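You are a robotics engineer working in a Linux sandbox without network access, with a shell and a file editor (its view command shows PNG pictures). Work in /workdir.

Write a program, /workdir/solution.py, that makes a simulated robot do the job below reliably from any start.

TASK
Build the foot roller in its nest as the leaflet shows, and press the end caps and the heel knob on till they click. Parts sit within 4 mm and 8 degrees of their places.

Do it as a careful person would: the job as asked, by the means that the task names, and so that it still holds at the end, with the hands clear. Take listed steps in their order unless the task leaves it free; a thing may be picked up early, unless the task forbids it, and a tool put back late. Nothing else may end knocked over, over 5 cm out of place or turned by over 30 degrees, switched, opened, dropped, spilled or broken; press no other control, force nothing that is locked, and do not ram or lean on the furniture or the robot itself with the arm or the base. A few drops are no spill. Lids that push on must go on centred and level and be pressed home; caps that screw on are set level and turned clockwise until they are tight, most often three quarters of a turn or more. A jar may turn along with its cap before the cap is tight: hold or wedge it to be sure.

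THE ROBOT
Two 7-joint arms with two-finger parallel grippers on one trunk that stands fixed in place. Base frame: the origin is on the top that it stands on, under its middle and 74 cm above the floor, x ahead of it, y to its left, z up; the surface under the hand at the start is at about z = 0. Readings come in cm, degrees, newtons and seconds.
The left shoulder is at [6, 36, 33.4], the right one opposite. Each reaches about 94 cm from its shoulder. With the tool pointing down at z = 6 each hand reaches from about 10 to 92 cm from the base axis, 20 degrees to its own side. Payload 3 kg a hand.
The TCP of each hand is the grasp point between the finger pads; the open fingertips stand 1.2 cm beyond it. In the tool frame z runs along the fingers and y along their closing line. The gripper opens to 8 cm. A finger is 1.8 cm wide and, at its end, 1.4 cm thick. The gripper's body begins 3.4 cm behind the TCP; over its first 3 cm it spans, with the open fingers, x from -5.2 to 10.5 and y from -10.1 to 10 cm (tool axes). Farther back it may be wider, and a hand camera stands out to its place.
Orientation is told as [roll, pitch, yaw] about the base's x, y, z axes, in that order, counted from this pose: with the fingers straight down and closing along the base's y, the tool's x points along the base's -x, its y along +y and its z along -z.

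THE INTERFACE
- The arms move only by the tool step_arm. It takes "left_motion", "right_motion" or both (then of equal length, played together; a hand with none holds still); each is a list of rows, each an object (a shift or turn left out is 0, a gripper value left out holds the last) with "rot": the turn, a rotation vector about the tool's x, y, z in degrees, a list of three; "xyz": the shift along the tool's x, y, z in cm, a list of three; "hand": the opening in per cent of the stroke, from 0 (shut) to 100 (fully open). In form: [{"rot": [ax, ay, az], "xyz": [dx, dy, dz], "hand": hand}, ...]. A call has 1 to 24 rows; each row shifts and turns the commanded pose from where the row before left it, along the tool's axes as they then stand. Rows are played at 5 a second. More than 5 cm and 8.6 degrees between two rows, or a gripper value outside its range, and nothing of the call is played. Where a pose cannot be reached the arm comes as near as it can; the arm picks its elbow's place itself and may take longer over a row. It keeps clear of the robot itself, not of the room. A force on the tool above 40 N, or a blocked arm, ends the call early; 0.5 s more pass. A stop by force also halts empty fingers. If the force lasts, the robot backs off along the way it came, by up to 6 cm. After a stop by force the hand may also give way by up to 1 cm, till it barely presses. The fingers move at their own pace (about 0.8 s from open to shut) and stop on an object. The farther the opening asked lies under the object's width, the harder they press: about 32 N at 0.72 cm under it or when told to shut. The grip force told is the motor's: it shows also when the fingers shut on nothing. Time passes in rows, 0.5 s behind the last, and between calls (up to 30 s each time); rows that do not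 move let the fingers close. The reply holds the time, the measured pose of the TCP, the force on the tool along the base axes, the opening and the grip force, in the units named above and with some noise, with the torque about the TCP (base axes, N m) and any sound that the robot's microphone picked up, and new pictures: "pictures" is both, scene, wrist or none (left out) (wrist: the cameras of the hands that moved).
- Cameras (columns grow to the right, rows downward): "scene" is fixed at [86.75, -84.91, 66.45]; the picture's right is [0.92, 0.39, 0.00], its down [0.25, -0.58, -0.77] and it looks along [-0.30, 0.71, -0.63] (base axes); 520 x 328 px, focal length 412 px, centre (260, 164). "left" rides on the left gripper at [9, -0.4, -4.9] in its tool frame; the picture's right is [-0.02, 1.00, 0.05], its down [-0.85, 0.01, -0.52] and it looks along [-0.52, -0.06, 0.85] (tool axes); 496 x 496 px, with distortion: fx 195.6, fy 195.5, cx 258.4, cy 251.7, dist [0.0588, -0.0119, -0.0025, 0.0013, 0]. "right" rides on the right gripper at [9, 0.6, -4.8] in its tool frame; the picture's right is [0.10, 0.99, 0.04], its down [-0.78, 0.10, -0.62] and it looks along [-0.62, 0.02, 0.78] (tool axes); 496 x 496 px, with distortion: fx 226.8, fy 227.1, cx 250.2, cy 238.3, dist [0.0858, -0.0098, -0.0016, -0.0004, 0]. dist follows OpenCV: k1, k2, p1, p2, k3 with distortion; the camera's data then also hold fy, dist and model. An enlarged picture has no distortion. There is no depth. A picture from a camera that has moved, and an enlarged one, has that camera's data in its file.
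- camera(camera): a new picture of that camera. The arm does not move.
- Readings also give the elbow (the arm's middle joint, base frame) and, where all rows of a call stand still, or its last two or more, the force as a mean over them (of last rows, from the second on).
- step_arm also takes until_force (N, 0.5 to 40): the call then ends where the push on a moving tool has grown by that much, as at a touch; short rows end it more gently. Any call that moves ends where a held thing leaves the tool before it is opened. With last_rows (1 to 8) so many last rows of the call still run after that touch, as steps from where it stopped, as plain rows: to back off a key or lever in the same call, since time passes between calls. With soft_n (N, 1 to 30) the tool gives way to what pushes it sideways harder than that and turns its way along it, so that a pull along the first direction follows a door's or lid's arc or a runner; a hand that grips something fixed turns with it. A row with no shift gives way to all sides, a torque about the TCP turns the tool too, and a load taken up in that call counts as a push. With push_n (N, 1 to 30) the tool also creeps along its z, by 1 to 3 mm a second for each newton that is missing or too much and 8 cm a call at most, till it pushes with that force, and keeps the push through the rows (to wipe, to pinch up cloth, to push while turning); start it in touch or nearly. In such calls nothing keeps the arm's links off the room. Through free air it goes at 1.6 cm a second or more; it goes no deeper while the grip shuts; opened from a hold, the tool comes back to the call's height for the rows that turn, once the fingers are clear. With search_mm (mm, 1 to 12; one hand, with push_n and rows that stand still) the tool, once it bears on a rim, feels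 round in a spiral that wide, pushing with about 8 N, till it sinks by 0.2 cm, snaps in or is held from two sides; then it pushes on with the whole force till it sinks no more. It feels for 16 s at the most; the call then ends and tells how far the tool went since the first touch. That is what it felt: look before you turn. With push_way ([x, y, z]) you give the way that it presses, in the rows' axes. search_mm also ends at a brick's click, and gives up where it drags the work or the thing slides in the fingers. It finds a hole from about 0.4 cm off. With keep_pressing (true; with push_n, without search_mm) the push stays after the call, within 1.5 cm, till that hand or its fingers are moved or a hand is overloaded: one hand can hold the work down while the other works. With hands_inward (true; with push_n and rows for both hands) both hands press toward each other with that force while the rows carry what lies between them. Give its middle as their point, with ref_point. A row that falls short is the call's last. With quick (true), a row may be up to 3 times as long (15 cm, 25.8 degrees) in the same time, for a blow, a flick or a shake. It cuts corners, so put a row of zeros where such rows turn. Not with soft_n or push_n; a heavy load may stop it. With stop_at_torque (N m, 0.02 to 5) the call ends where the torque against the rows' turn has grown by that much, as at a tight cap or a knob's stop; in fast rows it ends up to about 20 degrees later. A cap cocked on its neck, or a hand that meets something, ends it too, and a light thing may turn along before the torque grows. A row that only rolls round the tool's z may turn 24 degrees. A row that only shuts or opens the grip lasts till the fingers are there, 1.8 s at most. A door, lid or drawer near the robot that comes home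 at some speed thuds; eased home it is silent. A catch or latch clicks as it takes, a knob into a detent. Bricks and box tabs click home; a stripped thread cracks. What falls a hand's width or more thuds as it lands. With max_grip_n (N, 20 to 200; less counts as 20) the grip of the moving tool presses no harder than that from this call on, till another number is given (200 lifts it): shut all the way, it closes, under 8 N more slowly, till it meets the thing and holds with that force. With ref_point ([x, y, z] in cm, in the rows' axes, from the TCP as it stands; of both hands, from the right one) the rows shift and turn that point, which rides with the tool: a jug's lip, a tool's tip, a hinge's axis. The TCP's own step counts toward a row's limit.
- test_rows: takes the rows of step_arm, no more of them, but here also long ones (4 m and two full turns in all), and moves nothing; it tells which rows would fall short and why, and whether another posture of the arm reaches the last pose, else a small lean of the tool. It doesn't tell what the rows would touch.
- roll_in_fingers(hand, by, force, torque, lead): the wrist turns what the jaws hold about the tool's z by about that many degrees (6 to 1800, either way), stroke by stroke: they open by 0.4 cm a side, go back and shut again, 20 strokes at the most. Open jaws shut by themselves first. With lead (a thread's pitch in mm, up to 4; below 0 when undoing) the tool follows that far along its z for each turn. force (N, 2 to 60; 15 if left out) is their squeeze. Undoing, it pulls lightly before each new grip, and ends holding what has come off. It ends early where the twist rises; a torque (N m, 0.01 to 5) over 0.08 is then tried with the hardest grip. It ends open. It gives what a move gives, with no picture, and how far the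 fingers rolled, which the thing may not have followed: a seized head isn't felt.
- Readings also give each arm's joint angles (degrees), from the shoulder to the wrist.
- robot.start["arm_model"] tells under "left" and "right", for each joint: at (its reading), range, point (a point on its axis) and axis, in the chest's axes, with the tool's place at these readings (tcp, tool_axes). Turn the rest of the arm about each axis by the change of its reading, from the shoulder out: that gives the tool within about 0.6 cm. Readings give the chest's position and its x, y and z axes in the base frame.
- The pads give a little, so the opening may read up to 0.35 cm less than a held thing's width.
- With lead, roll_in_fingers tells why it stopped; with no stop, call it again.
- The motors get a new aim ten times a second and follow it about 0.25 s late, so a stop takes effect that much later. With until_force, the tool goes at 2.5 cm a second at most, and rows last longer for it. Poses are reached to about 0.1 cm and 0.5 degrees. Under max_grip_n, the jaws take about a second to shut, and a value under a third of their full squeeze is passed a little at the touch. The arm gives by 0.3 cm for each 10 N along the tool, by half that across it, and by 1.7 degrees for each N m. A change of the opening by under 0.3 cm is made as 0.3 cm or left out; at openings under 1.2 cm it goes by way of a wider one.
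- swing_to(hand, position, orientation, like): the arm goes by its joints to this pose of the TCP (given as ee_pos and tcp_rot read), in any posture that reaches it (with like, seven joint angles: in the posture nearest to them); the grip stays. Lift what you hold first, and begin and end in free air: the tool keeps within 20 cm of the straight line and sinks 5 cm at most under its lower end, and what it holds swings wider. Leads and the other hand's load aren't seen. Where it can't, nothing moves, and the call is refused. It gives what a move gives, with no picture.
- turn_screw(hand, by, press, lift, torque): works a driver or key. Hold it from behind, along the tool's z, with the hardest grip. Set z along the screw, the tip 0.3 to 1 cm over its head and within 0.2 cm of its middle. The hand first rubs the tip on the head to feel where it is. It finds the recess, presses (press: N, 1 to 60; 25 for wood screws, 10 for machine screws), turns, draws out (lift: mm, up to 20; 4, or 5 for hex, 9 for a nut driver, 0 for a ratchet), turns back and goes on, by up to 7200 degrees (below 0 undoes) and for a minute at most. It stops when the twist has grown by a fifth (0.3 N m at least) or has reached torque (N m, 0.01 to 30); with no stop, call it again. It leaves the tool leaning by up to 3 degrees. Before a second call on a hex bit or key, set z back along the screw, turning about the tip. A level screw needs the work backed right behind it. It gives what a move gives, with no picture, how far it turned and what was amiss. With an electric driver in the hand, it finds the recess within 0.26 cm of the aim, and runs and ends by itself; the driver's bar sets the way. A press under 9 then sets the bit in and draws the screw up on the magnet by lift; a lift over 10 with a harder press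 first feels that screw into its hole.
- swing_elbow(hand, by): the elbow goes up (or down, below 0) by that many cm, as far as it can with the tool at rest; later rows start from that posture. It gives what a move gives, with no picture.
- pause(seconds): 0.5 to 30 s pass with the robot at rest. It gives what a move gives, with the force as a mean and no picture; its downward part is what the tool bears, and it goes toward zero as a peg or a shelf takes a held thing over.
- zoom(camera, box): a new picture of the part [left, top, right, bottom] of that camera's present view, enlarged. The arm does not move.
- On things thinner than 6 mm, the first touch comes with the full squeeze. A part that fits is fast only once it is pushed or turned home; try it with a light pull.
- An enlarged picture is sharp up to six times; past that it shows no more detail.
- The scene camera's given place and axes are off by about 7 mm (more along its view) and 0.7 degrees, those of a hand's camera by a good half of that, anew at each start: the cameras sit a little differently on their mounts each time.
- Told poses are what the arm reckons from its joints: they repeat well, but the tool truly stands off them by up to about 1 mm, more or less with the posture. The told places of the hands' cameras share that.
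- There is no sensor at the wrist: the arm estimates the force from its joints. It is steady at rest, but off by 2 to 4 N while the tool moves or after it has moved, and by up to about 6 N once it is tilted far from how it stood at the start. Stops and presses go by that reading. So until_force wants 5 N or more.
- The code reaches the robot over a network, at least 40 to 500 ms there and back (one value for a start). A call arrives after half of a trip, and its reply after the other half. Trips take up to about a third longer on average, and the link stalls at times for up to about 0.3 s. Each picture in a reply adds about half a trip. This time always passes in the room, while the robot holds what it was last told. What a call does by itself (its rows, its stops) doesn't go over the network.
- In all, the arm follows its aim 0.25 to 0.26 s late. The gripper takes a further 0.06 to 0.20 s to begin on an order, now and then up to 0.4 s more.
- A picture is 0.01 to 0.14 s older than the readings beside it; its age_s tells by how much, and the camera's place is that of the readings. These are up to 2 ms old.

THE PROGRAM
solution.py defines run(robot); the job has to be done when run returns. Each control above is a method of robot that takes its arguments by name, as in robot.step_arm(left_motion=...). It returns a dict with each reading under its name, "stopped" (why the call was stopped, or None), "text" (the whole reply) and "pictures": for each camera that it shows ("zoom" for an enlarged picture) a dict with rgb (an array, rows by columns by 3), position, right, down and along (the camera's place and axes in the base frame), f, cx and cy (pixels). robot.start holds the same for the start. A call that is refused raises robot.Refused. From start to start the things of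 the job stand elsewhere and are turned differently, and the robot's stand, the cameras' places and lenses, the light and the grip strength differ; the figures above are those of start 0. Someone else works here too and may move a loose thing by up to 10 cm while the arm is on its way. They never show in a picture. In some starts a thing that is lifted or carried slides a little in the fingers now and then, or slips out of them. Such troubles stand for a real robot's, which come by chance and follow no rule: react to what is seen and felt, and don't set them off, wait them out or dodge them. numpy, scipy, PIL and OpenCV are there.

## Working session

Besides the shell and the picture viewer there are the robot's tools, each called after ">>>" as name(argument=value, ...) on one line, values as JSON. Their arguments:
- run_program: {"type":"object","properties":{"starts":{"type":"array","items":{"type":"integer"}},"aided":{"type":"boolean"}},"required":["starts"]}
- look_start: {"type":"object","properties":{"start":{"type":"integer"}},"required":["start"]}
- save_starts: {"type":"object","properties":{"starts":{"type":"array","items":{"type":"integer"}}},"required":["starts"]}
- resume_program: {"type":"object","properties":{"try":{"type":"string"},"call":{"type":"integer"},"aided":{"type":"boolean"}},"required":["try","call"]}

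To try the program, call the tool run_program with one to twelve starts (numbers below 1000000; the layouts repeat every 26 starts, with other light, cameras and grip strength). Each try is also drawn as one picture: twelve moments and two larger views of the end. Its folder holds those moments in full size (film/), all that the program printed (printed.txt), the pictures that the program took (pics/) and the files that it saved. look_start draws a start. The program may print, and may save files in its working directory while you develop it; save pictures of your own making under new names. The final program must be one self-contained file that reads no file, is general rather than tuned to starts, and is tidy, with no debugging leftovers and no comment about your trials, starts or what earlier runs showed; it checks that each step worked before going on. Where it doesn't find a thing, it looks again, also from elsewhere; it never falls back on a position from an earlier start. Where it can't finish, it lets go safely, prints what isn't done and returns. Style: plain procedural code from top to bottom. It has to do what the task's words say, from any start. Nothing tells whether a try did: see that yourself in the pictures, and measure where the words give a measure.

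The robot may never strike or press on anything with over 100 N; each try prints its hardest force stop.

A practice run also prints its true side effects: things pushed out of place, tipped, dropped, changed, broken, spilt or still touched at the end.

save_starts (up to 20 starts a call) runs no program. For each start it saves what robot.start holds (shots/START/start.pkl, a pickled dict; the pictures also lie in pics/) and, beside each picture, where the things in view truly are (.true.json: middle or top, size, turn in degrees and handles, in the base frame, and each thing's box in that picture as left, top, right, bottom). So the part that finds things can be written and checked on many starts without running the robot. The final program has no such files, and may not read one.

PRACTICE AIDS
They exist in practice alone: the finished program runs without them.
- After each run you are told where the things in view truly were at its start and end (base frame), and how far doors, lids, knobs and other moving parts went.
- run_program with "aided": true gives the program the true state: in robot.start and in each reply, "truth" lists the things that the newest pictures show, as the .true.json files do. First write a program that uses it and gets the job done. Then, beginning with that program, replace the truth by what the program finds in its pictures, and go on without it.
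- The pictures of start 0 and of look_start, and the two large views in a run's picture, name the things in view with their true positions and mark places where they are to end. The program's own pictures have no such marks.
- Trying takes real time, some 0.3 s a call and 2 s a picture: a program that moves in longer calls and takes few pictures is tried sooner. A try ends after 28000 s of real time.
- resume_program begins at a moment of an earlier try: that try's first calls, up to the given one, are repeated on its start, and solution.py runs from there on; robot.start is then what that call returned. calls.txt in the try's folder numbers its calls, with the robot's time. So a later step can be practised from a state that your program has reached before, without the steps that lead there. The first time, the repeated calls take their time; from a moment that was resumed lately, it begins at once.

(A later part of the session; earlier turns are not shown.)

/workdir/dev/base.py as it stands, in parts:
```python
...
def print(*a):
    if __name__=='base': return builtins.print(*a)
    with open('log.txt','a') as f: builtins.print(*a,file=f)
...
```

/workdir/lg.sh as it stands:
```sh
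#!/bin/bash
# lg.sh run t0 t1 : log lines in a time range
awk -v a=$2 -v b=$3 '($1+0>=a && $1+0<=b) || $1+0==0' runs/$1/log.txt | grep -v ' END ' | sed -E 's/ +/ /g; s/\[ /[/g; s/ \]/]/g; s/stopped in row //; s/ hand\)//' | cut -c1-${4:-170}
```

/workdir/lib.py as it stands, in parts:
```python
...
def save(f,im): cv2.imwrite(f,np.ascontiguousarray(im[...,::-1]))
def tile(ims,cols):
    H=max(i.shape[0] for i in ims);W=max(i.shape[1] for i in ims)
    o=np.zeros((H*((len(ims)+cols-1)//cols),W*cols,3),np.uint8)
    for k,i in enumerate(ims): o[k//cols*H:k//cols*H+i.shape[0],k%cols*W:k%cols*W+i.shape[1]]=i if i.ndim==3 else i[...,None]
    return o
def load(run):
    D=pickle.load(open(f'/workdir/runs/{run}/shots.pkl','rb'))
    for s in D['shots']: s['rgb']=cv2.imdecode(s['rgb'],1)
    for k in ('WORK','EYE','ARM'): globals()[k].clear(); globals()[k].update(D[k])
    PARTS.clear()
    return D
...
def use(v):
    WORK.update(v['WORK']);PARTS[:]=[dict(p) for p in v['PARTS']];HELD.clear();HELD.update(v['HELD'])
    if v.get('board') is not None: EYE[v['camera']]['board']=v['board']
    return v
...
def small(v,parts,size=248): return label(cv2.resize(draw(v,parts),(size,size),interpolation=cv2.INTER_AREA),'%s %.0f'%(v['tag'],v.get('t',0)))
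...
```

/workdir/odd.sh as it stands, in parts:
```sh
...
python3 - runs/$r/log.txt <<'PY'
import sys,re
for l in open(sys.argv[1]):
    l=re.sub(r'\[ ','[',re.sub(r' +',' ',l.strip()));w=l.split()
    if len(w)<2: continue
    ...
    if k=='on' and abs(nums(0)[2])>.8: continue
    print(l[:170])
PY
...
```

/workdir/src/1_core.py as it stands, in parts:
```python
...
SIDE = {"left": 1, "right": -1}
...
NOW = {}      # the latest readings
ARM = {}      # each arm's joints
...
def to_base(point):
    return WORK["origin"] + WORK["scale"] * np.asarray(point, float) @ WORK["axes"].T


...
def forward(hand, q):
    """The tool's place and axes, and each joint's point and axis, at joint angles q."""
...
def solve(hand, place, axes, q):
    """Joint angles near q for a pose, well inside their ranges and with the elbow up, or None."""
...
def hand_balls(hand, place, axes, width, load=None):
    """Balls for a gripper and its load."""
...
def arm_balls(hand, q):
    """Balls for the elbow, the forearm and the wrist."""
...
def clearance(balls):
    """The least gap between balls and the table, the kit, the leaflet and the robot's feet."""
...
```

```bash
cd /workdir && ./odd.sh 030_start54 030_start56 030_start60 030_start63 030_start64 030_start78 | cut -c1-150; ./lg.sh 030_start56 1280 1600 150 | grep -v "press\|touch" | tail -32;  ./lg.sh 030_start63 700 1000 150 | tail -22
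```

```text
== 030_start54 snaps 4 grips 20 closes 22 lowered 12 pushed 3 surveys 12 F 33.7
351.5 tip 0 [0.12 -0. -1.24] -0.0 err [0.01 0.16 -0.61 -1.35 90. ]
352.4 tip 5 [-0.27 0. -0.91] 0.02 err [-0.14 0.09 -1.09 -26.79 85. ]
353.7 tip -5 [0.06 0. 0.11] -0.0 err [0.01 0.14 0.73 25.31 95. ]
1230.7 would fall short right [23.5 -35.8 19.8 162.3 22.3 56.3 15.9] [79. 24. 2. 130. 28. 36. 48.] row 15, 16, 17, 18, 19 (row 15: the arm would meet 
== 030_start56 snaps 3 grips 24 closes 24 lowered 12 pushed 3 surveys 15 F 30.7
168.4 !! stopped in row 1 (right hand): the held thing left the tool; the commanded pose is now the measured one
170.0 LOST right brown [-7.16 -19.89 7.02]
659.9 tip 0 [0.24 0. -1.18] -0.0 err [0.18 0.06 -0.48 -0.27 90. ]
660.8 tip 5 [0.15 -0. 0.44] 0.0 err [0.16 0.08 -0.48 24.8 85. ]
662.0 tip -5 [-0.51 0. 0.62] -0.0 err [-0.14 0.07 1.09 -26.58 95. ]
720.3 !! stopped in row 19 (right hand): the held thing left the tool; the commanded pose is now the measured one thud
721.9 LOST right brown [-6.72 -13.7 10.07]
1397.0 would fall short left [143.6 -50.8 -126. 129.7 -126.8 10.8 -114.5] [53. 68. -1. 44. -3. 110. -185.] row 17, 18, 19 (row 17: joint 1, 5 at its e
1410.5 inspect knob 0.91 [0.02 0.01 0.02] [7.1 -0.9 -7.6] guess err None 3.56
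1443.0 would fall short left [144.2 -49.4 -125.7 130.6 -127.8 12.8 -110.5] [53. 71. -1. 39. -3. 112. -185.] row 17, 18, 19, 20 (row 17: joint 1, 5 at 
1486.5 !! stopped in row 5 (left hand): the held thing left the tool; the commanded pose is now the measured one
1488.0 LOST left knob [2.05 15.21 6.8 ]
1501.4 no route left
1501.4 no route left
1501.4 no route left
1501.4 no route left
1501.4 no route left
1501.4 no route left
1501.4 no route right
1501.4 no route left
1501.4 no route left
1501.4 no route right
1501.4 no route left
1501.4 no route left
1501.4 no route right
1501.4 no route left
1501.4 no route left
1501.4 no route right
1501.4 no route left
1501.4 no route left
1501.4 no route right
1501.4 no route left
1501.4 no route left
1501.4 no route right
1501.4 no route left
1501.4 no route left
1501.4 no route right
1501.4 no route left
1501.4 no route left
1501.4 no route right
1501.4 no route left
1501.4 no route left
1501.4 no route right
1501.4 no route left
1501.4 no route left
1501.4 no route right
1501.4 no route left
1501.4 no route left
1501.4 no route right
1501.4 no route left
1501.4 no route left
1501.4 no route right
1501.4 no route left
1501.4 no route left
1501.4 no route right
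1501.4 no route left
1501.4 no route left
1501.4 no route right
1501.4 no route left
1501.4 no route right
1501.4 no route left
1501.4 no route left
1501.4 no route right
1501.4 no route left
1501.4 no route left
1501.4 no route right
1501.4 no route left
1501.4 no route left
1501.4 no route right
1501.4 no route left
1501.4 no route left
1501.4 no route right
1501.4 no route left
1501.4 no route left
1501.4 no route right
1501.4 no route left
1501.4 no route left
1501.4 no route right
1501.4 no route left
1501.4 no route right
1501.4 no route left
1501.4 no route right
1501.4 no route left
1501.4 no route right
1501.4 no route left
1501.4 no route left
1501.4 no route left
1501.4 no route left
1501.4 no route left
1501.4 no route left
1501.4 no route right
1501.4 no route left
1501.4 no route left
1501.4 no route right
1501.4 no route left
1501.4 no route left
1501.4 no route right
1501.4 no route left
1501.4 no route left
1501.4 no route right
1501.4 no route left
1501.4 no route left
1501.4 no route right
1501.4 no route left
1501.4 no route left
1501.4 no route right
1501.4 no route left
1501.4 no route left
1501.4 no route right
1501.4 no route left
1501.4 no route left
1501.4 no route right
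1501.4 no route left
1501.4 no route left
1501.4 no route right
1501.4 no route left
1501.4 no route left
1501.4 no route right
1501.4 no route left
1501.4 no route left
1501.4 no route right
1501.4 no route left
1501.4 no route left
1501.4 no route right
1501.4 no route left
1501.4 no route left
1501.4 no route right
1501.4 no route left
1501.4 no route left
1501.4 no route right
1501.4 no route left
1501.4 no route left
1501.4 no route right
1501.4 no route left
1501.4 no route right
1501.4 no route left
1501.4 no route left
1501.4 no route right
1501.4 no route left
1501.4 no route left
1501.4 no route right
1501.4 no route left
1501.4 no route left
1501.4 no route right
1501.4 no route left
1501.4 no route left
1501.4 no route right
1501.4 no route left
1501.4 no route left
1501.4 no route right
1501.4 no route left
1501.4 no route left
1501.4 no route right
1501.4 no route left
1501.4 no route right
1501.4 no route left
1501.4 no route right
1501.4 no route left
1501.4 no route right
1501.4 no route left
1501.4 no route left
1501.4 no route left
1501.4 no route left
1501.4 no route left
1501.4 no route left
1501.4 no route left
1501.4 no route left
1501.4 no route left
1501.4 no route left
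1501.4 no route left
1501.4 no route left
1501.4 no route left
1501.4 no route left
1501.4 no route right
1501.4 no route left
1501.4 no route left
1501.4 no route right
1501.4 no route left
1501.4 no route left
1501.4 no route right
1501.4 no route left
1501.4 no route left
1501.4 no route right
1501.4 no route left
1501.4 no route left
1501.4 no route right
1501.4 no route left
1501.4 no route left
1501.4 no route right
1501.4 no route left
1501.4 no route left
1501.4 no route right
1501.4 no route left
1501.4 no route left
1501.4 no route right
1501.4 no route left
1501.4 no route left
1501.4 no route right
1501.4 no route left
1501.4 no route left
1501.4 no route right
1501.4 no route left
1501.4 no route left
1501.4 no route right
1501.4 no route left
1501.4 no route left
1501.4 no route right
1501.4 no route left
1501.4 no route left
1501.4 no route right
1501.4 no route left
1501.4 no route left
1501.4 no route right
1501.4 no route left
1501.4 no route left
1501.4 no route right
1501.4 no route left
1501.4 no route right
1501.4 no route left
1501.4 no route left
1501.4 no route right
1501.4 no route left
1501.4 no route left
1501.4 no route right
1501.4 no route left
1501.4 no route left
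1501.4 no route right
1501.4 no route left
1501.4 no route left
1501.4 no route right
1501.4 no route left
1501.4 no route left
1501.4 no route right
1501.4 no route left
1501.4 no route left
1501.4 no route right
1501.4 no route left
1501.4 no route right
1501.4 no route left
1501.4 no route right
1501.4 no route left
1501.4 no route right
1501.4 no route left
1501.4 no route left
1501.4 no route left
1501.4 no route left
1501.4 no route left
1501.4 no route left
1501.4 no route left
1501.4 no route left
1501.4 no route left
1501.4 no route left
1501.4 no route left
1501.4 no route left
1501.4 no route left
1534.3 no route left
1534.3 no route right
1534.3 no route left
1534.3 no route left
== 030_start60 snaps 4 grips 19 closes 20 lowered 12 pushed 3 surveys 13 F 23.8
284.8 close right brown [-0.81 -23.9 1.74] h2 d0 s0.21 err None
== 030_start63 snaps 0 grips 11 closes 11 lowered 9 pushed 2 surveys 7 F 31.1
692.9 lowered -4.37 [0.03 -4.32 6.06] [-2.1 -3.1 2.6]
839.8 no route right
839.8 no route right
839.8 no route right
839.8 no route right
839.8 no route right
850.7 no route right
850.7 no route right
850.7 no route right
850.7 no route right
850.7 no route right
850.7 no route left
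850.7 no route right
850.7 no route left
850.7 no route right
850.7 no route right
850.7 no route right
850.7 no route right
850.7 no route left
850.7 no route right
850.7 no route right
850.7 no route left
850.7 no route right
850.7 no route right
850.7 no route left
850.7 no route right
850.7 no route right
850.7 no route left
850.7 no route right
850.7 no route right
850.7 no route left
850.7 no route right
850.7 no route right
850.7 no route left
850.7 no route right
850.7 no route right
850.7 no route left
850.7 no route right
850.7 no route right
850.7 no route left
850.7 no route right
850.7 no route left
850.7 no route right
850.7 no route right
850.7 no route left
850.7 no route right
850.7 no route right
850.7 no route right
850.7 no route left
850.7 no route right
850.7 no route right
850.7 no route left
850.7 no route right
850.7 no route right
850.7 no route left
850.7 no route right
850.7 no route right
850.7 no route left
850.7 no route right
850.7 no route left
850.7 no route right
850.7 no route right
850.7 no route left
850.7 no route right
850.7 no route right
850.7 no route left
850.7 no route right
850.7 no route right
850.7 no route left
850.7 no route right
850.7 no route right
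850.7 no route left
850.7 no route right
850.7 no route right
850.7 no route left
850.7 no route right
850.7 no route right
850.7 no route left
850.7 no route right
850.7 no route left
850.7 no route right
850.7 no route left
850.7 no route right
850.7 no route left
850.7 no route right
850.7 no route left
850.7 no route right
850.7 no route left
850.7 no route right
850.7 no route right
850.7 no route right
850.7 no route left
850.7 no route right
850.7 no route right
850.7 no route left
850.7 no route right
850.7 no route right
850.7 no route left
850.7 no route right
850.7 no route right
850.7 no route left
850.7 no route right
850.7 no route right
850.7 no route left
850.7 no route right
850.7 no route right
850.7 no route left
850.7 no route right
850.7 no route right
850.7 no route left
850.7 no route right
850.7 no route right
850.7 no route left
850.7 no route right
850.7 no route left
850.7 no route right
850.7 no route right
850.7 no route left
850.7 no route right
850.7 no route right
850.7 no route right
850.7 no route left
850.7 no route right
850.7 no route right
850.7 no route left
850.7 no route right
850.7 no route right
850.7 no route left
850.7 no route right
850.7 no route right
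850.7 no route left
850.7 no route right
850.7 no route left
850.7 no route right
850.7 no route right
850.7 no route left
850.7 no route right
850.7 no route right
850.7 no route left
850.7 no route right
850.7 no route right
850.7 no route left
850.7 no route right
850.7 no route right
850.7 no route left
850.7 no route right
850.7 no route right
850.7 no route left
850.7 no route right
850.7 no route right
850.7 no route left
850.7 no route right
850.7 no route left
850.7 no route right
850.7 no route left
850.7 no route right
850.7 no route left
850.7 no route right
850.7 no route right
850.7 no route left
850.7 no route right
850.7 no route left
850.7 no route right
850.7 no route right
850.7 no route right
850.7 no route left
850.7 no route right
850.7 no route left
850.7 no route right
850.7 no route right
850.7 no route right
850.7 no route left
850.7 no route right
850.7 no route left
850.7 no route right
850.7 no route right
850.7 no route right
850.7 no route left
850.7 no route right
850.7 no route right
850.7 no route left
850.7 no route right
850.7 no route right
850.7 no route left
850.7 no route right
850.7 no route right
850.7 no route left
850.7 no route right
850.7 no route right
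850.7 no route left
850.7 no route right
850.7 no route right
850.7 no route left
850.7 no route right
850.7 no route right
850.7 no route left
850.7 no route right
850.7 no route right
850.7 no route left
850.7 no route right
850.7 no route left
850.7 no route right
850.7 no route right
850.7 no route left
850.7 no route right
850.7 no route right
850.7 no route right
850.7 no route left
850.7 no route right
850.7 no route right
850.7 no route left
850.7 no route right
850.7 no route right
850.7 no route left
850.7 no route right
850.7 no route right
850.7 no route left
850.7 no route right
850.7 no route left
850.7 no route right
850.7 no route right
850.7 no route left
850.7 no route right
850.7 no route right
850.7 no route left
850.7 no route right
850.7 no route right
850.7 no route left
850.7 no route right
850.7 no route right
850.7 no route left
850.7 no route right
850.7 no route right
850.7 no route left
850.7 no route right
850.7 no route right
850.7 no route left
850.7 no route right
850.7 no route left
850.7 no route right
850.7 no route left
850.7 no route right
850.7 no route left
850.7 no route right
850.7 no route right
850.7 no route left
850.7 no route right
850.7 no route left
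850.7 no route right
850.7 no route right
850.7 no route right
850.7 no route left
850.7 no route right
850.7 no route left
850.7 no route right
850.7 no route right
850.7 no route right
850.7 no route left
850.7 no route right
850.7 no route left
850.7 no route right
850.7 no route right
850.7 no route right
850.7 no route left
850.7 no route right
850.7 no route right
850.7 no route left
850.7 no route right
850.7 no route right
850.7 no route left
850.7 no route right
850.7 no route right
850.7 no route left
850.7 no route right
850.7 no route right
850.7 no route left
850.7 no route right
850.7 no route right
850.7 no route left
850.7 no route right
850.7 no route right
850.7 no route left
850.7 no route right
850.7 no route right
850.7 no route left
850.7 no route right
850.7 no route right
850.7 no route left
850.7 no route right
850.7 no route left
850.7 no route right
850.7 no route right
850.7 no route left
850.7 no route right
850.7 no route right
850.7 no route right
850.7 no route left
850.7 no route right
850.7 no route right
850.7 no route left
850.7 no route right
850.7 no route right
850.7 no route left
850.7 no route right
850.7 no route right
850.7 no route left
850.7 no route right
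850.7 no route left
850.7 no route right
850.7 no route right
850.7 no route left
850.7 no route right
850.7 no route right
850.7 no route left
850.7 no route right
850.7 no route right
850.7 no route left
850.7 no route right
850.7 no route right
850.7 no route left
850.7 no route right
850.7 no route right
850.7 no route left
850.7 no route right
850.7 no route right
850.7 no route left
850.7 no route right
850.7 no route left
850.7 no route right
850.7 no route left
850.7 no route right
850.7 no route left
850.7 no route right
850.7 no route right
850.7 no route left
850.7 no route right
850.7 no route left
850.7 no route right
850.7 no route right
850.7 no route right
850.7 no route left
850.7 no route right
850.7 no route left
850.7 no route right
850.7 no route left
850.7 no route right
850.7 no route left
850.7 no route right
850.7 no route left
850.7 no route right
850.7 no route left
850.7 no route right
850.7 no route left
850.7 no route right
850.7 no route right
850.7 no route left
850.7 no route right
850.7 no route right
850.7 no route left
850.7 no route right
850.7 no route right
850.7 no route left
850.7 no route right
850.7 no route right
850.7 no route left
850.7 no route right
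850.7 no route right
850.7 no route left
850.7 no route right
850.7 no route right
850.7 no route left
850.7 no route right
850.7 no route right
850.7 no route left
850.7 no route right
850.7 no route right
850.7 no route left
850.7 no route right
850.7 no route left
850.7 no route right
850.7 no route right
850.7 no route left
850.7 no route right
850.7 no route right
850.7 no route right
850.7 no route left
850.7 no route right
850.7 no route right
850.7 no route left
850.7 no route right
850.7 no route right
850.7 no route left
850.7 no route right
850.7 no route right
850.7 no route left
850.7 no route right
850.7 no route left
850.7 no route right
850.7 no route right
850.7 no route left
850.7 no route right
850.7 no route right
850.7 no route left
850.7 no route right
850.7 no route right
850.7 no route left
850.7 no route right
850.7 no route right
850.7 no route left
850.7 no route right
850.7 no route right
850.7 no route left
850.7 no route right
850.7 no route right
850.7 no route left
850.7 no route right
850.7 no route left
850.7 no route right
850.7 no route left
850.7 no route right
850.7 no route left
850.7 no route right
850.7 no route left
850.7 no route right
850.7 no route left
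850.7 no route right
850.7 no route left
850.7 no route right
850.7 no route left
850.7 no route right
850.7 no route left
850.7 no route right
850.7 no route left
850.7 no route right
850.7 no route left
850.7 no route right
850.7 no route left
850.7 no route right
850.7 no route left
850.7 no route right
850.7 no route left
850.7 no route right
850.7 no route left
850.7 no route right
850.7 no route left
850.7 no route right
850.7 no route right
850.7 no route left
850.7 no route right
850.7 no route right
850.7 no route left
850.7 no route right
850.7 no route right
850.7 no route left
850.7 no route right
850.7 no route right
850.7 no route left
850.7 no route right
850.7 no route right
850.7 no route left
850.7 no route right
850.7 no route right
850.7 no route left
850.7 no route right
850.7 no route right
850.7 no route left
850.7 no route right
850.7 no route right
850.7 no route left
850.7 no route right
850.7 no route left
850.7 no route right
850.7 no route right
850.7 no route left
850.7 no route right
850.7 no route right
850.7 no route right
850.7 no route left
850.7 no route right
850.7 no route right
850.7 no route left
850.7 no route right
850.7 no route right
850.7 no route left
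850.7 no route right
850.7 no route right
850.7 no route left
850.7 no route right
850.7 no route left
850.7 no route right
850.7 no route right
850.7 no route left
850.7 no route right
850.7 no route right
850.7 no route left
850.7 no route right
850.7 no route right
850.7 no route left
850.7 no route right
850.7 no route right
850.7 no route left
850.7 no route right
850.7 no route right
850.7 no route left
850.7 no route right
850.7 no route right
850.7 no route left
850.7 no route right
850.7 no route left
850.7 no route right
850.7 no route left
850.7 no route right
850.7 no route left
850.7 no route right
850.7 no route left
850.7 no route right
850.7 no route left
850.7 no route right
850.7 no route left
850.7 no route right
850.7 no route left
850.7 no route right
850.7 no route left
850.7 no route right
850.7 no route left
850.7 no route right
850.7 no route left
850.7 no route right
850.7 no route left
850.7 no route right
850.7 no route left
850.7 no route right
850.7 no route left
850.7 no route right
850.7 no route left
850.7 no route right
850.7 no route left
850.7 no route right
850.7 no route right
850.7 no route left
850.7 no route right
850.7 no route right
850.7 no route left
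850.7 no route right
850.7 no route right
850.7 no route left
850.7 no route right
850.7 no route right
850.7 no route left
850.7 no route right
850.7 no route right
850.7 no route left
850.7 no route right
850.7 no route right
850.7 no route left
850.7 no route right
850.7 no route right
850.7 no route left
850.7 no route right
850.7 no route right
850.7 no route left
850.7 no route right
850.7 no route right
850.7 no route left
850.7 no route right
850.7 no route left
850.7 no route right
850.7 no route right
850.7 no route left
850.7 no route right
850.7 no route right
850.7 no route right
850.7 no route left
850.7 no route right
850.7 no route right
850.7 no route left
850.7 no route right
850.7 no route right
850.7 no route left
850.7 no route right
850.7 no route right
850.7 no route left
850.7 no route right
850.7 no route left
850.7 no route right
850.7 no route right
850.7 no route left
850.7 no route right
850.7 no route right
850.7 no route left
850.7 no route right
850.7 no route right
850.7 no route left
850.7 no route right
850.7 no route right
850.7 no route left
850.7 no route right
850.7 no route right
850.7 no route left
850.7 no route right
850.7 no route right
850.7 no route left
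850.7 no route right
850.7 no route left
850.7 no route right
850.7 no route left
850.7 no route right
850.7 no route left
850.7 no route right
850.7 no route left
850.7 no route right
850.7 no route left
850.7 no route right
850.7 no route left
850.7 no route right
850.7 no route right
850.7 no route right
850.7 no route left
850.7 no route right
850.7 no route left
850.7 no route right
850.7 no route left
850.7 no route right
850.7 no route left
850.7 no route right
850.7 no route left
850.7 no route right
850.7 no route left
850.7 no route right
850.7 no route left
850.7 no route right
850.7 no route right
850.7 no route left
850.7 no route right
850.7 no route right
850.7 no route left
850.7 no route right
850.7 no route right
850.7 no route left
850.7 no route right
850.7 no route right
850.7 no route left
850.7 no route right
850.7 no route right
850.7 no route left
850.7 no route right
850.7 no route right
850.7 no route left
850.7 no route right
850.7 no route right
850.7 no route left
850.7 no route right
850.7 no route right
850.7 no route left
850.7 no route right
850.7 no route left
850.7 no route right
850.7 no route right
850.7 no route left
850.7 no route right
850.7 no route right
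850.7 no route right
850.7 no route left
850.7 no route right
850.7 no route right
850.7 no route left
850.7 no route right
850.7 no route right
850.7 no route left
850.7 no route right
850.7 no route right
850.7 no route left
850.7 no route right
850.7 no route left
850.7 no route right
850.7 no route right
850.7 no route left
850.7 no route right
850.7 no route right
850.7 no route left
850.7 no route right
850.7 no route right
850.7 no route left
850.7 no route right
850.7 no route right
850.7 no route left
850.7 no route right
850.7 no route right
850.7 no route left
850.7 no route right
850.7 no route right
850.7 no route left
850.7 no route right
850.7 no route left
850.7 no route right
850.7 no route left
850.7 no route right
850.7 no route left
850.7 no route right
850.7 no route left
850.7 no route right
850.7 no route left
850.7 no route right
850.7 no route left
850.7 no route right
850.7 no route left
850.7 no route right
850.7 no route left
850.7 no route right
850.7 no route left
850.7 no route right
850.7 no route left
850.7 no route right
850.7 no route left
850.7 no route right
850.7 no route left
850.7 no route right
850.7 no route left
850.7 no route right
850.7 no route left
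850.7 no route right
850.7 no route left
850.7 no route right
850.7 no route right
850.7 no route left
850.7 no route right
850.7 no route right
850.7 no route left
850.7 no route right
850.7 no route right
850.7 no route left
850.7 no route right
850.7 no route right
850.7 no route left
850.7 no route right
850.7 no route right
850.7 no route left
850.7 no route right
850.7 no route right
850.7 no route left
850.7 no route right
850.7 no route right
850.7 no route left
850.7 no route right
850.7 no route right
850.7 no route left
850.7 no route right
850.7 no route left
850.7 no route right
850.7 no route right
850.7 no route left
850.7 no route right
850.7 no route right
850.7 no route right
850.7 no route left
850.7 no route right
850.7 no route right
850.7 no route left
850.7 no route right
850.7 no route right
850.7 no route left
850.7 no route right
850.7 no route right
850.7 no route left
850.7 no route right
850.7 no route left
850.7 no route right
850.7 no route right
850.7 no route left
850.7 no route right
850.7 no route right
850.7 no route left
850.7 no route right
850.7 no route right
850.7 no route left
850.7 no route right
850.7 no route right
850.7 no route left
850.7 no route right
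850.7 no route right
850.7 no route left
850.7 no route right
850.7 no route right
850.7 no route left
850.7 no route right
850.7 no route left
850.7 no route right
850.7 no route left
850.7 no route right
850.7 no route left
850.7 no route right
850.7 no route left
850.7 no route right
850.7 no route left
850.7 no route right
850.7 no route left
850.7 no route right
850.7 no route left
850.7 no route right
850.7 no route left
850.7 no route right
850.7 no route left
850.7 no route right
850.7 no route left
850.7 no route right
850.7 no route right
850.7 no route right
850.7 no route left
850.7 no route right
850.7 no route left
850.7 no route right
850.7 no route left
850.7 no route right
850.7 no route right
850.7 no route left
850.7 no route right
== 030_start64 snaps 4 grips 21 closes 22 lowered 12 pushed 3 surveys 13 F 42.8
469.7 !! stopped in row 14 (right hand): the held thing left the tool; the commanded pose is now the measured one
471.3 LOST right brown [-10.27 -14.14 9.3 ]
533.1 inspect brown 0.75 [-0.4 0.02 -0.48] [2.1 0. -1. ] guess err [0. -0.03 0.62 -68.3 110. ] 3.51
1079.7 inspect cap 0.84 [-0.15 -0.03 -0.03] [0. 0. -0.2] guess err [0.48 -0.02 -0.14 -7.7 89. ] 2.04
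== 030_start78 snaps 4 grips 20 closes 22 lowered 12 pushed 3 surveys 12 F 37.9
382.1 tip 0 [0.03 0. -0.73] 0.0 err [0.08 0.18 -0.32 3.61 91. ]
383.4 tip 5 [0.03 0. 0.62] 0.0 err [0.12 0.12 -0.3 -21.39 86. ]
384.6 tip -5 [-0.21 0. -0.79] -0.0 err [-0.08 0.15 0.3 25.82 95. ]
1501.4 no route left
1501.4 no route right
1501.4 fetch knob [1.74 24.93 1.76] h91 d23 s0.96 ('left', [32, 26, -1, 122, -5, 67, -26], [-0.18, 0.56, -0.81], 4.97) None 1.21
1501.4 no route left
1501.4 fetch knob [1.74 24.93 1.76] h91 d23 s0.96 ('left', [32, 26, -1, 122, -5, 67, -26], [-0.18, 0.56, -0.81], 4.97) None 1.23
1501.4 no route left
1501.4 fetch knob [1.74 24.93 1.76] h91 d23 s0.96 ('left', [26, 32, 1, 114, 5, 79, -13], [-0.44, 0.56, -0.7], 4.27) None 1.24
1501.4 no route left
1501.4 fetch knob [1.74 24.93 1.76] h91 d23 s0.96 ('left', [26, 32, 1, 114, 5, 79, -13], [-0.44, 0.56, -0.7], 4.27) None 1.25
1501.4 no route left
1501.4 fetch knob [1.74 24.93 1.76] h91 d23 s0.96 ('left', [26, 26, 1, 123, 7, 67, -14], [-0.4, 0.43, -0.81], 4.97) None 1.26
1501.4 no route left
1501.4 fetch knob [1.74 24.93 1.76] h91 d23 s0.96 ('left', [26, 26, 1, 123, 7, 67, -14], [-0.4, 0.43, -0.81], 4.97) None 1.28
1501.4 no route left
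1501.4 fetch knob [1.74 24.93 1.76] h91 d23 s0.96 ('left', [39, 29, -1, 120, -23, 72, -34], [0.15, 0.69, -0.7], 4.27) None 1.33
1501.4 no route left
1501.4 fetch knob [1.74 24.93 1.76] h91 d23 s0.96 ('left', [39, 29, -1, 120, -23, 72, -34], [0.15, 0.69, -0.7], 4.27) None 1.34
1501.4 no route left
1501.4 fetch knob [1.74 24.93 1.76] h91 d23 s0.96 ('left', [37, 25, -1, 126, -18, 63, -37], [0.07, 0.58, -0.81], 4.97) None 1.36
1501.4 no route left
1501.4 fetch knob [1.74 24.93 1.76] h91 d23 s0.96 ('left', [37, 25, -1, 126, -18, 63, -37], [0.07, 0.58, -0.81], 4.97) None 1.38
1501.4 no route left
1501.4 fetch knob [1.74 24.93 1.76] h91 d23 s0.96 ('left', [32, 19, -1, 135, -9, 47, -46], [-0.05, 0.36, -0.93], 4.97) None 1.42
1501.4 no route left
1501.4 fetch knob [1.74 24.93 1.76] h91 d23 s0.96 ('left', [32, 19, -1, 135, -9, 47, -46], [-0.05, 0.36, -0.93], 4.97) None 1.43
1501.4 no route left
1501.4 no route left
1534.3 no route left
1534.3 no route right
1534.3 no route left
1534.3 no route left
1534.3 cpu 444.29
 850.7 no route left
 850.7 fetch brown [-7.43 -31.62 1.82] h90 d-1 s0.92 ('left', [73, 31, -5, 120, -59, 23, -100], [0.42, 0.19, -0.89], 4.7) [2. 15. 1.84] 3.37
 850.7 no route right
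 850.7 no route left
 850.7 fetch brown [6.09 -31.47 1.7] h90 d-1 s0.65 ('right', [8, 11, 1, 148, 15, 47, 39], [-0.42, -0.19, -0.89], 4.7) [2. 15. 1.84] 3.28
 850.7 no route right
 850.7 fetch brown [6.09 -31.47 1.7] h90 d-1 s0.65 ('right', [8, 11, 1, 148, 15, 47, 39], [-0.42, -0.19, -0.89], 4.7) [2. 15. 1.84] 3.29
 850.7 no route right
 850.7 fetch brown [-7.43 -31.62 1.82] h90 d-1 s0.92 ('left', [59, 35, 3, 111, 40, 43, 83], [-0.19, -0.42, -0.89], 4.7) [2. 15. 1.84] 3.47
 850.7 no route right
 850.7 no route left
 850.7 fetch brown [-7.43 -31.62 1.82] h90 d-1 s0.92 ('left', [59, 35, 3, 111, 40, 43, 83], [-0.19, -0.42, -0.89], 4.7) [2. 15. 1.84] 3.48
 850.7 no route right
 850.7 no route left
 850.7 fetch brown [6.09 -31.47 1.7] h90 d-1 s0.65 ('left', [55, 54, 3, 76, 29, 58, 91], [-0.19, -0.42, -0.89], 4.7) [2. 15. 1.84] 3.35
 850.7 no route right
 850.7 no route left
 850.7 no route right
 850.7 no route right
 850.7 no route left
 850.7 no route right
 929.2 cpu 575.19
```

```bash
cd /workdir && python3 - <<'EOF'
s=open('odd.sh').read()
s=s.replace("import sys,re\n","import sys,re\nN=0;NR=0\n").replace("    print(l[:170])","    if k=='no':\n        NR+=1\n        if NR>3: continue\n    N+=1\n    if N<25: print(l[:150])")
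open('odd.sh','w').write(s)
s=open('lg.sh').read().rstrip()
open('lg.sh','w').write(s+" | awk '!/no route/ || n++<4' | head -n ${5:-40}\n")
EOF
./lg.sh 030_start56 1335 1500 190 | grep -v "press\|touch"; echo; ./lg.sh 030_start63 745 840 170 | grep -v touch; grep -v "^$" runs/030_start63/calls.txt | tail -n 14 | cut -c1-140
```

```text
1337.7 close right knob [-9.29 43.29 1.16] h-102 d15 s0.97 err None
1345.7 grip 3.58 3.57 31.2 [1.7 2.4 0.1] [0.02 -0.02 0.04]
1352.1 inspect knob 0.96 [0.01 0.01 0.13] [-0.2 0.1 0.6] guess err None 3.58
1359.2 let go knob [2. 15.07 1.92] h-90 d14 s0.96
1361.0 fetch knob [2. 15.07 1.92] h-90 d14 s0.96 ('left', [-4, 32, 30, 146, -16, -22, -204], [0.0, -0.56, -0.83], 4.97) None 0.06
1386.8 posture left [-4. 32. 30. 146. -16. -22. -204.] [158. -42. -138. 124. -135. 0. -96.] [-0.02 -0.04 -0.] 11.9
1387.6 close left knob [1.92 15.3 1.82] h-89 d13 s0.94 err None
1395.2 grip 3.58 3.57 30.3 [1.5 0.8 0.2] [-0. -0.01 0.04]
1397.0 would fall short left [143.6 -50.8 -126. 129.7 -126.8 10.8 -114.5] [53. 68. -1. 44. -3. 110. -185.] row 17, 18, 19 (row 17: joint 1, 5 at its end (1 is at the shoulder); short by 1.6 
1410.5 posture left [-5. 32. 30. 146. -16. -22. -204.] [157. -41. -137. 125. -135. 1. -96.] [0.03 0.09 -0.07] 11.9
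1410.5 inspect knob 0.91 [0.02 0.01 0.02] [7.1 -0.9 -7.6] guess err None 3.56
1418.9 let go knob [1.94 14.98 2.17] h-90 d14 s0.91
1420.8 fetch knob [1.94 14.98 2.17] h-90 d14 s0.91 ('left', [-5, 32, 30, 146, -16, -22, -204], [-0.0, -0.56, -0.83], 4.97) None 0.05
1432.0 posture left [-5. 32. 30. 146. -16. -22. -204.] [161. -40. -140. 123. -143. -1. -85.] [0.01 -0.08 0.01] 11.91
1433.2 close left knob [1.49 15.37 1.82] h-87 d13 s0.94 err None
1441.2 grip 3.58 3.57 31.2 [1.1 1.9 -0.2] [0.03 0.07 0.04]
1443.0 would fall short left [144.2 -49.4 -125.7 130.6 -127.8 12.8 -110.5] [53. 71. -1. 39. -3. 112. -185.] row 17, 18, 19, 20 (row 17: joint 1, 5 at its end (1 is at the shoulder); short by
1456.8 posture left [-5. 32. 30. 145. -16. -21. -204.] [159. -40. -139. 125. -133. 0. -98.] [0. -0.1 -0.] 11.91
1456.8 inspect knob 0.9 [-0.02 -0.01 0.] [0.3 0. -0.3] guess err None 3.56
1464.4 let go knob [2.02 15. 1.95] h-90 d14 s0.90
1466.2 fetch knob [2.02 15. 1.95] h-90 d14 s0.90 ('left', [-4, 32, 29, 146, -16, -22, -204], [0.0, -0.56, -0.83], 4.97) None 0.05
1475.6 posture left [-4. 32. 29. 146. -16. -22. -204.] [162. -40. -141. 122. -146. -2. -82.] [0.09 -0. 0.02] 11.91
1476.8 close left knob [2.04 15.12 1.82] h-90 d13 s0.94 err None
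1484.8 grip 3.56 3.57 31.1 [2.2 1.9 1.] [0.02 0. -0.03]
1486.5 !! 5 (left: the held thing left the tool; the commanded pose is now the measured one 
1488.0 LOST left knob [2.05 15.21 6.8]
1500.0 posture left [39. 28. -1. 100. -8. 76. -16.] [164. -60. -105. 96. -55. 98. 12.] [0.05 0.02 0.02] 11.83

 752.1 close left axle [-13.27 12.92 1.3] h90 d-1 s0.76 err [-0.06 0.04 0.07 -0.07 90.]
 760.1 grip 1.95 2.04 31.3 [-1.9 0.4 1.6] [0.01 -0. 0.03]
 776.6 inspect axle 0.83 [0.11 0. 0.05] [-0.1 -0. -0.8] guess err [-0.17 0.07 -0.05 2.86 90.] 1.93
 778.8 tip 0 [0. 0. -0.07] 0.56 err [0.04 -0.07 0.05 4.9 91.]
 793.7 pushed [0. 0. 0.] [-0.01 8.12 2.9] [-2.92 0.67 -0.2]
 796.1 let go axle [0.01 8.22 2.86] h-90 d0 s0.83
 824.5 survey right ('brown', 'teal') (-4, -25) [('brown', 2), ('teal', 2)]
 824.5 fetch brown [-7.44 -31.16 1.72] h91 d-1 s0.57 ('right', [35, 0, 0, 168, -8, 24, -188], [0.0, -0.21, -0.98], 4.7) None 0.07
 829.9 close right brown [-7.47 -31.64 1.7] h90 d-1 s0.92 err [-0.01 -0.11 -0.1 0.05 90.]
 837.9 grip 3.28 3.3 31.3 [1. -0.7 1.2] [0.04 0.09 -0.02]
 839.8 no route right
 839.8 no route right
 839.8 no route right
 839.8 no route right
410 900.6 s step_arm
411 901.0 s test_rows
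412 904.9 s step_arm
413 907.0 s swing_elbow
414 907.7 s test_rows
415 912.3 s step_arm
416 912.7 s test_rows
417 916.8 s step_arm
418 918.5 s step_arm
419 918.9 s zoom
420 920.2 s test_rows
421 924.6 s step_arm
422 925.1 s test_rows
423 929.2 s step_arm
```

```bash
cd /workdir && cat dev/t_plan.py; cat > /tmp/t.py <<'EOF'
exec(open('lib.py').read())
def parkq(hand):
    out = to_base([10, 45 * SIDE[hand], 0]) - ARM[hand]["point"][0]
    return np.array([-SIDE[hand] * np.degrees(np.arctan2(out[1], out[0])) - 50, -28, 0, 150, 0, 58, -45])
def setq(hand,q,w=8): NOW[hand+'_joint angles']=list(q);NOW[hand+'_grip_width']=w
D=load('030_start56');use(D['shots'][-1]);print(ARM['left']['range'].T)
q=np.array([164,-60,-105,96,-55,98,12.]);setq('left',q);setq('right',parkq('right'))
g=parkq('left');print(g)
for s in np.linspace(0,1,11):
    qq=q+s*(g-q);p=forward('left',q)[0]*(1-s)+s*forward('left',g)[0];R=forward('left',qq)[1];r=solve('left',p,R,qq)
    print(round(s,1),R[:,2],r if r is None else r.round(),round(clearance(hand_balls('left',p,R,8)),1),r is not None and round(clearance(arm_balls('left',r)),1))
D=load('030_start63');v=[v for v in D['shots'] if abs(v['t']-829.9)<1][0];use(v)
p,R,w=v['hands']['right'];q=np.array([35,0,0,168,-8,24,-188.]);print(p,solve('right',p,R,q))
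p2=p+v['fit']['centre']-v['guess']['centre'];print(solve('right',p2,R,q),solve('right',p2-.3*Z,R,q),solve('right',p2-5*Z,R,q))
EOF
python3 /tmp/t.py; ./lg.sh 030_start63 839 850.7 170 12
```

```text
exec(open('lib.py').read())
from multiprocessing import Pool
import os
ZN={'rollers':(COLOURS,(-4,-26),(18,13)),'axles':(('axle',),(-8,20),(18,13)),'caps':(('knob','cap'),(-4,39),(18,13))}
GO={};OFFSET=np.zeros(3)
def fetch(robot,kind,goal): GO['g']=goal
def survey(*a): pass
def one(n):
    D=load14(n);f='dev/parts%d.pkl'%n
    if os.path.exists(f): PARTS[:]=pickle.load(open(f,'rb'))
    else:
        for t in ZN: find_parts([v for v in D['shots'] if v['tag']==t][0],*ZN[t])
        pickle.dump(PARTS,open(f,'wb'))
    out='%d yaw %.0f'%(n,-heading_of(X))
    for p in list(PARTS):
        k=p['kind']
        if k in COLOURS: place_roller(None,k,ROWS[len(out)%3],3)
        else: {'axle':place_axle,'cap':place_cap}[k](None,ROWS[len(out)%3]) if k!='knob' else place_knob(None)
        t=time.process_time();plan,stage=plan_move(p,GO['g'],True);t=time.process_time()-t
        if k in COLOURS and plan and not stage and plan[0]=='right' and plan[2][1][2,2]<-.99: continue
        out+=' | %s%s %s'%(k[0],to_work(p['centre'])[:2].round().astype(int) if not plan or k=='knob' else '',plan and plan[0][0]+'%d'%angle(plan[2][1][:,2],-Z)+(' j%d'%plan[1][2] if abs(plan[1][2])>12 else ''))+(' S' if stage else '')+(' %.0fs'%t if t>3 else '')
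    return out
for r in Pool(2).map(one,N14): print(r)
[[-164.  -99. -164.    6. -164.  -33. -209.]
 [ 164.   99.  164.  174.  164.  179.  119.]]
[-51.6 -28.    0.  150.    0.   58.  -45. ]
0.0 [-0.22  0.36 -0.91] None 12.4 False
0.1 [-0.25  0.13 -0.96] [143. -91. -80. 113. -74. 110.  26.] 15.1 11.7
0.2 [-0.18 -0.04 -0.98] [124. -91. -79. 129. -73. 100.  28.] 15.9 11.7
0.3 [-0.07 -0.15 -0.99] [ 19. -11.  -1. 149.  13.  44. -33.] 17.4 12.1
0.4 [ 0.05 -0.17 -0.98] [ 12. -22.  -1. 159.  14.  39. -36.] 15.4 10.6
0.5 [ 0.14 -0.14 -0.98] [ -1. -33.   3. 166.  15.  39. -40.] 12.2 7.3
0.6 [ 0.18 -0.08 -0.98] [ 36. -58. -52. 166. -47.  55.  -0.] 10.5 9.0
0.7 [ 0.18 -0.01 -0.98] [ 21. -58. -47. 166. -43.  57.  -7.] 10.3 9.0
0.8 [ 0.13  0.03 -0.99] [-31. -42.  -1. 166.   2.  49. -44.] 11.7 9.0
0.9 [ 0.06  0.04 -1.  ] [-42. -36.  -1. 159.   1.  53. -45.] 14.4 11.3
1.0 [-0. -0. -1.] [-52. -28.   0. 150.   0.  58. -45.] 18.1 12.0
[ 29.63 -19.6    7.19] [  34.96   -0.02   -0.04  167.69   -7.73   24.4  -188.29]
None None [  34.35   12.6    -1.32  166.02  -14.18   13.46 -183.41]
 839.8 no route right
 839.8 no route right
 839.8 no route right
 839.8 no route right
 848.6 let go brown [-7.43 -31.62 1.82] h90 d-1 s0.92
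 850.7 fetch brown [-7.43 -31.62 1.82] h90 d-1 s0.92 ('right', [33, 0, 1, 168, 5, 26, -202], [-0.1, -0.21, -0.97], 4.7) None 0.2
 850.7 fetch brown [-7.43 -31.62 1.82] h90 d-1 s0.92 ('right', [33, 0, 1, 168, 5, 26, -202], [-0.1, -0.21, -0.97], 4.7) None 0.19
 850.7 fetch brown [6.09 -31.47 1.7] h90 d-1 s0.65 ('right', [13, 5, 0, 166, 0, 10, -37], [0.0, 0.0, -1.0], 4.7) None 0.01
 850.7 fetch brown [6.09 -31.47 1.7] h90 d-1 s0.65 ('right', [13, 5, 0, 166, 0, 10, -37], [0.0, 0.0, -1.0], 4.7) None 0.01
 850.7 fetch brown [-7.43 -31.62 1.82] h90 d-1 s0.92 ('left', [73, 33, -5, 114, 5, 33, 114], [0.0, 0.0, -1.0], 4.7) None 1.23
 850.7 fetch brown [-7.43 -31.62 1.82] h90 d-1 s0.92 ('left', [73, 33, -5, 114, 5, 33, 114], [0.0, 0.0, -1.0], 4.7) None 1.26
 850.7 fetch brown [6.09 -31.47 1.7] h90 d-1 s0.65 ('right', [23, 7, 1, 161, 80, 5, -105], [0.0, 0.21, -0.98], 4.7) None 0.04
```

```bash
cd /workdir && cat > /tmp/t.py <<'EOF'
exec(open('lib.py').read())
ims=[]
for r,ts in (('030_start54',(351.5,352.4,353.7)),('030_start56',(659.9,)),('030_start78',(382.1,)),('030_start63',(778.8,))):
    D=load(r)
    for v in D['shots']:
        if v['tag']=='tip' and (min(abs(v['t']-t) for t in ts)<.2 or r=='030_start78' and v['t']>400):
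            use(v);ims.append(small(v,[v['fit']],330))
save('v/a.png',tile(ims,4))
EOF
rm -f v/a.png; python3 /tmp/t.py
```

```text
(no output)
```

View /workdir/v/a.png

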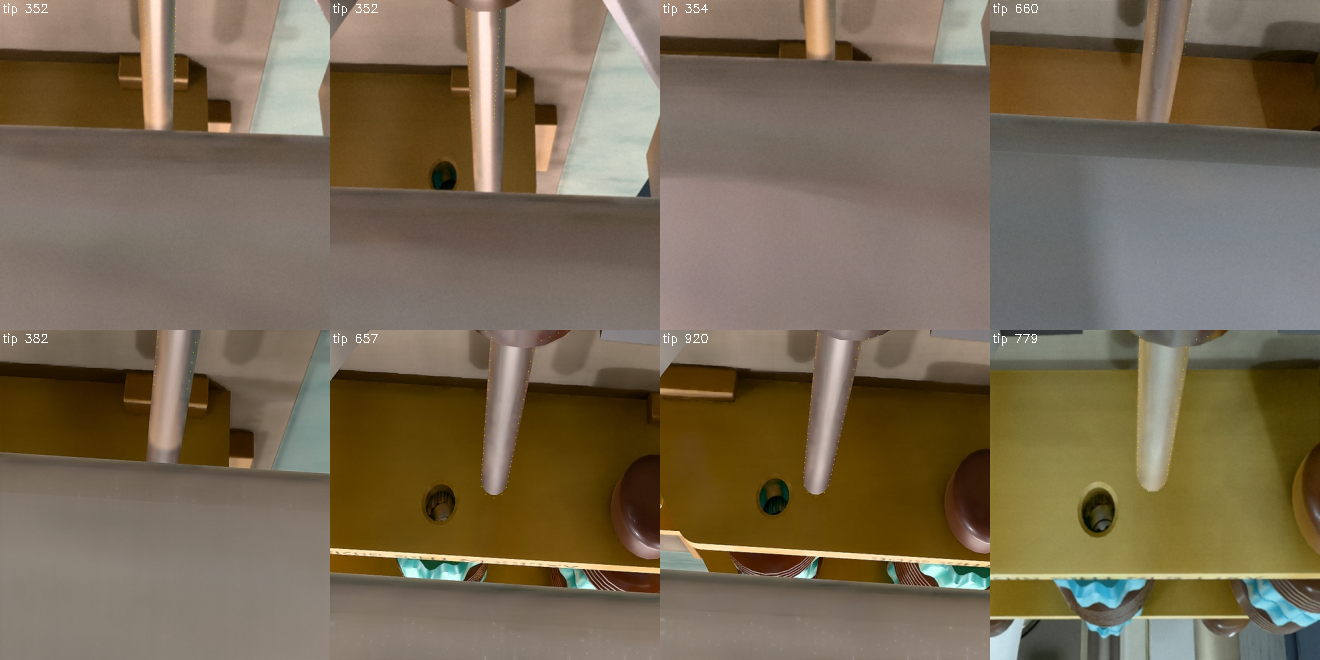

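```bash
cd /workdir && grep -h "fetch axle\|close .* axle" runs/030_start{54,56,78}/log.txt | sed -E 's/ +/ /g; s/\[ /[/g' | cut -c1-150
```

```text
 317.4 fetch axle [-9.4 12.85 1.25] h91 d0 s0.80 ('left', [46, 19, 0, 139, 0, 22, -168], [0.0, 0.0, -1.0], 2.71) None 0.03
 332.5 close left axle [-9.44 12.93 1.25] h91 d-0 s0.68 err [-0.07 0.04 -0.01 0.57 90. ]
 551.8 fetch axle [-13.52 12.85 1.26] h90 d-0 s0.81 ('left', [49, 22, 1, 131, 3, 36, -168], [0.0, 0.16, -0.99], 2.26) None 0.21
 567.0 close left axle [-13.52 12.92 1.26] h90 d-0 s0.80 err [-0.11 0.03 -0. 0.64 90. ]
 796.9 fetch axle [-17.33 12.84 1.25] h90 d-0 s0.88 ('left', [53, 23, 1, 129, 4, 36, -165], [-0.0, 0.16, -0.99], 3.41) None 0.03
 811.9 close left axle [-17.32 12.85 1.26] h90 d-0 s0.75 err [-0.01 -0.04 0.01 -0.03 90. ]
 367.8 fetch axle [-9.26 12.82 1.24] h90 d0 s0.86 ('left', [48, 24, -1, 128, -2, 37, -189], [-0.0, 0.16, -0.99], 2.85) None 0.03
 384.4 close left axle [-9.24 12.82 1.28] h90 d-0 s0.74 err [0. -0.05 0.02 0.08 90. ]
 622.7 fetch axle [-13.32 12.79 1.24] h90 d0 s0.86 ('left', [52, 22, 0, 135, 0, 23, -187], [0.0, 0.0, -1.0], 2.85) None 0.03
 639.6 close left axle [-13.29 12.82 1.29] h90 d-0 s0.83 err [-0.02 -0.06 0.02 -0.15 90. ]
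 902.6 fetch axle [-17.23 12.81 1.24] h90 d0 s0.88 ('left', [56, 23, 0, 129, 0, 36, -182], [-0.0, 0.16, -0.99], 3.55) None 0.04
 919.4 close left axle [-17.21 12.79 1.27] h90 d-0 s0.79 err [-0.02 -0.1 -0. 0.79 90. ]
 347.8 fetch axle [-9.35 12.89 1.25] h90 d0 s0.77 ('left', [69, 38, -29, 111, 29, 38, 114], [0.0, 0.0, -1.0], 2.74) None 0.03
 362.1 close left axle [-9.35 12.92 1.27] h90 d-0 s0.75 err [0.01 0.04 -0.05 -0.23 90. ]
 619.0 fetch axle [-13.38 12.85 1.25] h90 d0 s0.76 ('left', [21, 35, 24, 112, -29, 46, -204], [0.0, 0.16, -0.99], 2.29) None 0.2
 636.5 close left axle [-13.36 12.91 1.28] h90 d-0 s0.74 err [-0.04 0.04 -0.02 0.32 90. ]
 882.7 fetch axle [-17.11 12.82 1.25] h90 d-0 s0.77 ('left', [29, 31, 18, 118, -23, 42, -204], [-0.0, 0.16, -0.99], 3.44) None 0.02
 898.4 close left axle [-17.08 12.8 1.29] h90 d-0 s0.76 err [-0.02 -0.04 -0.02 -0.18 90. ]
```

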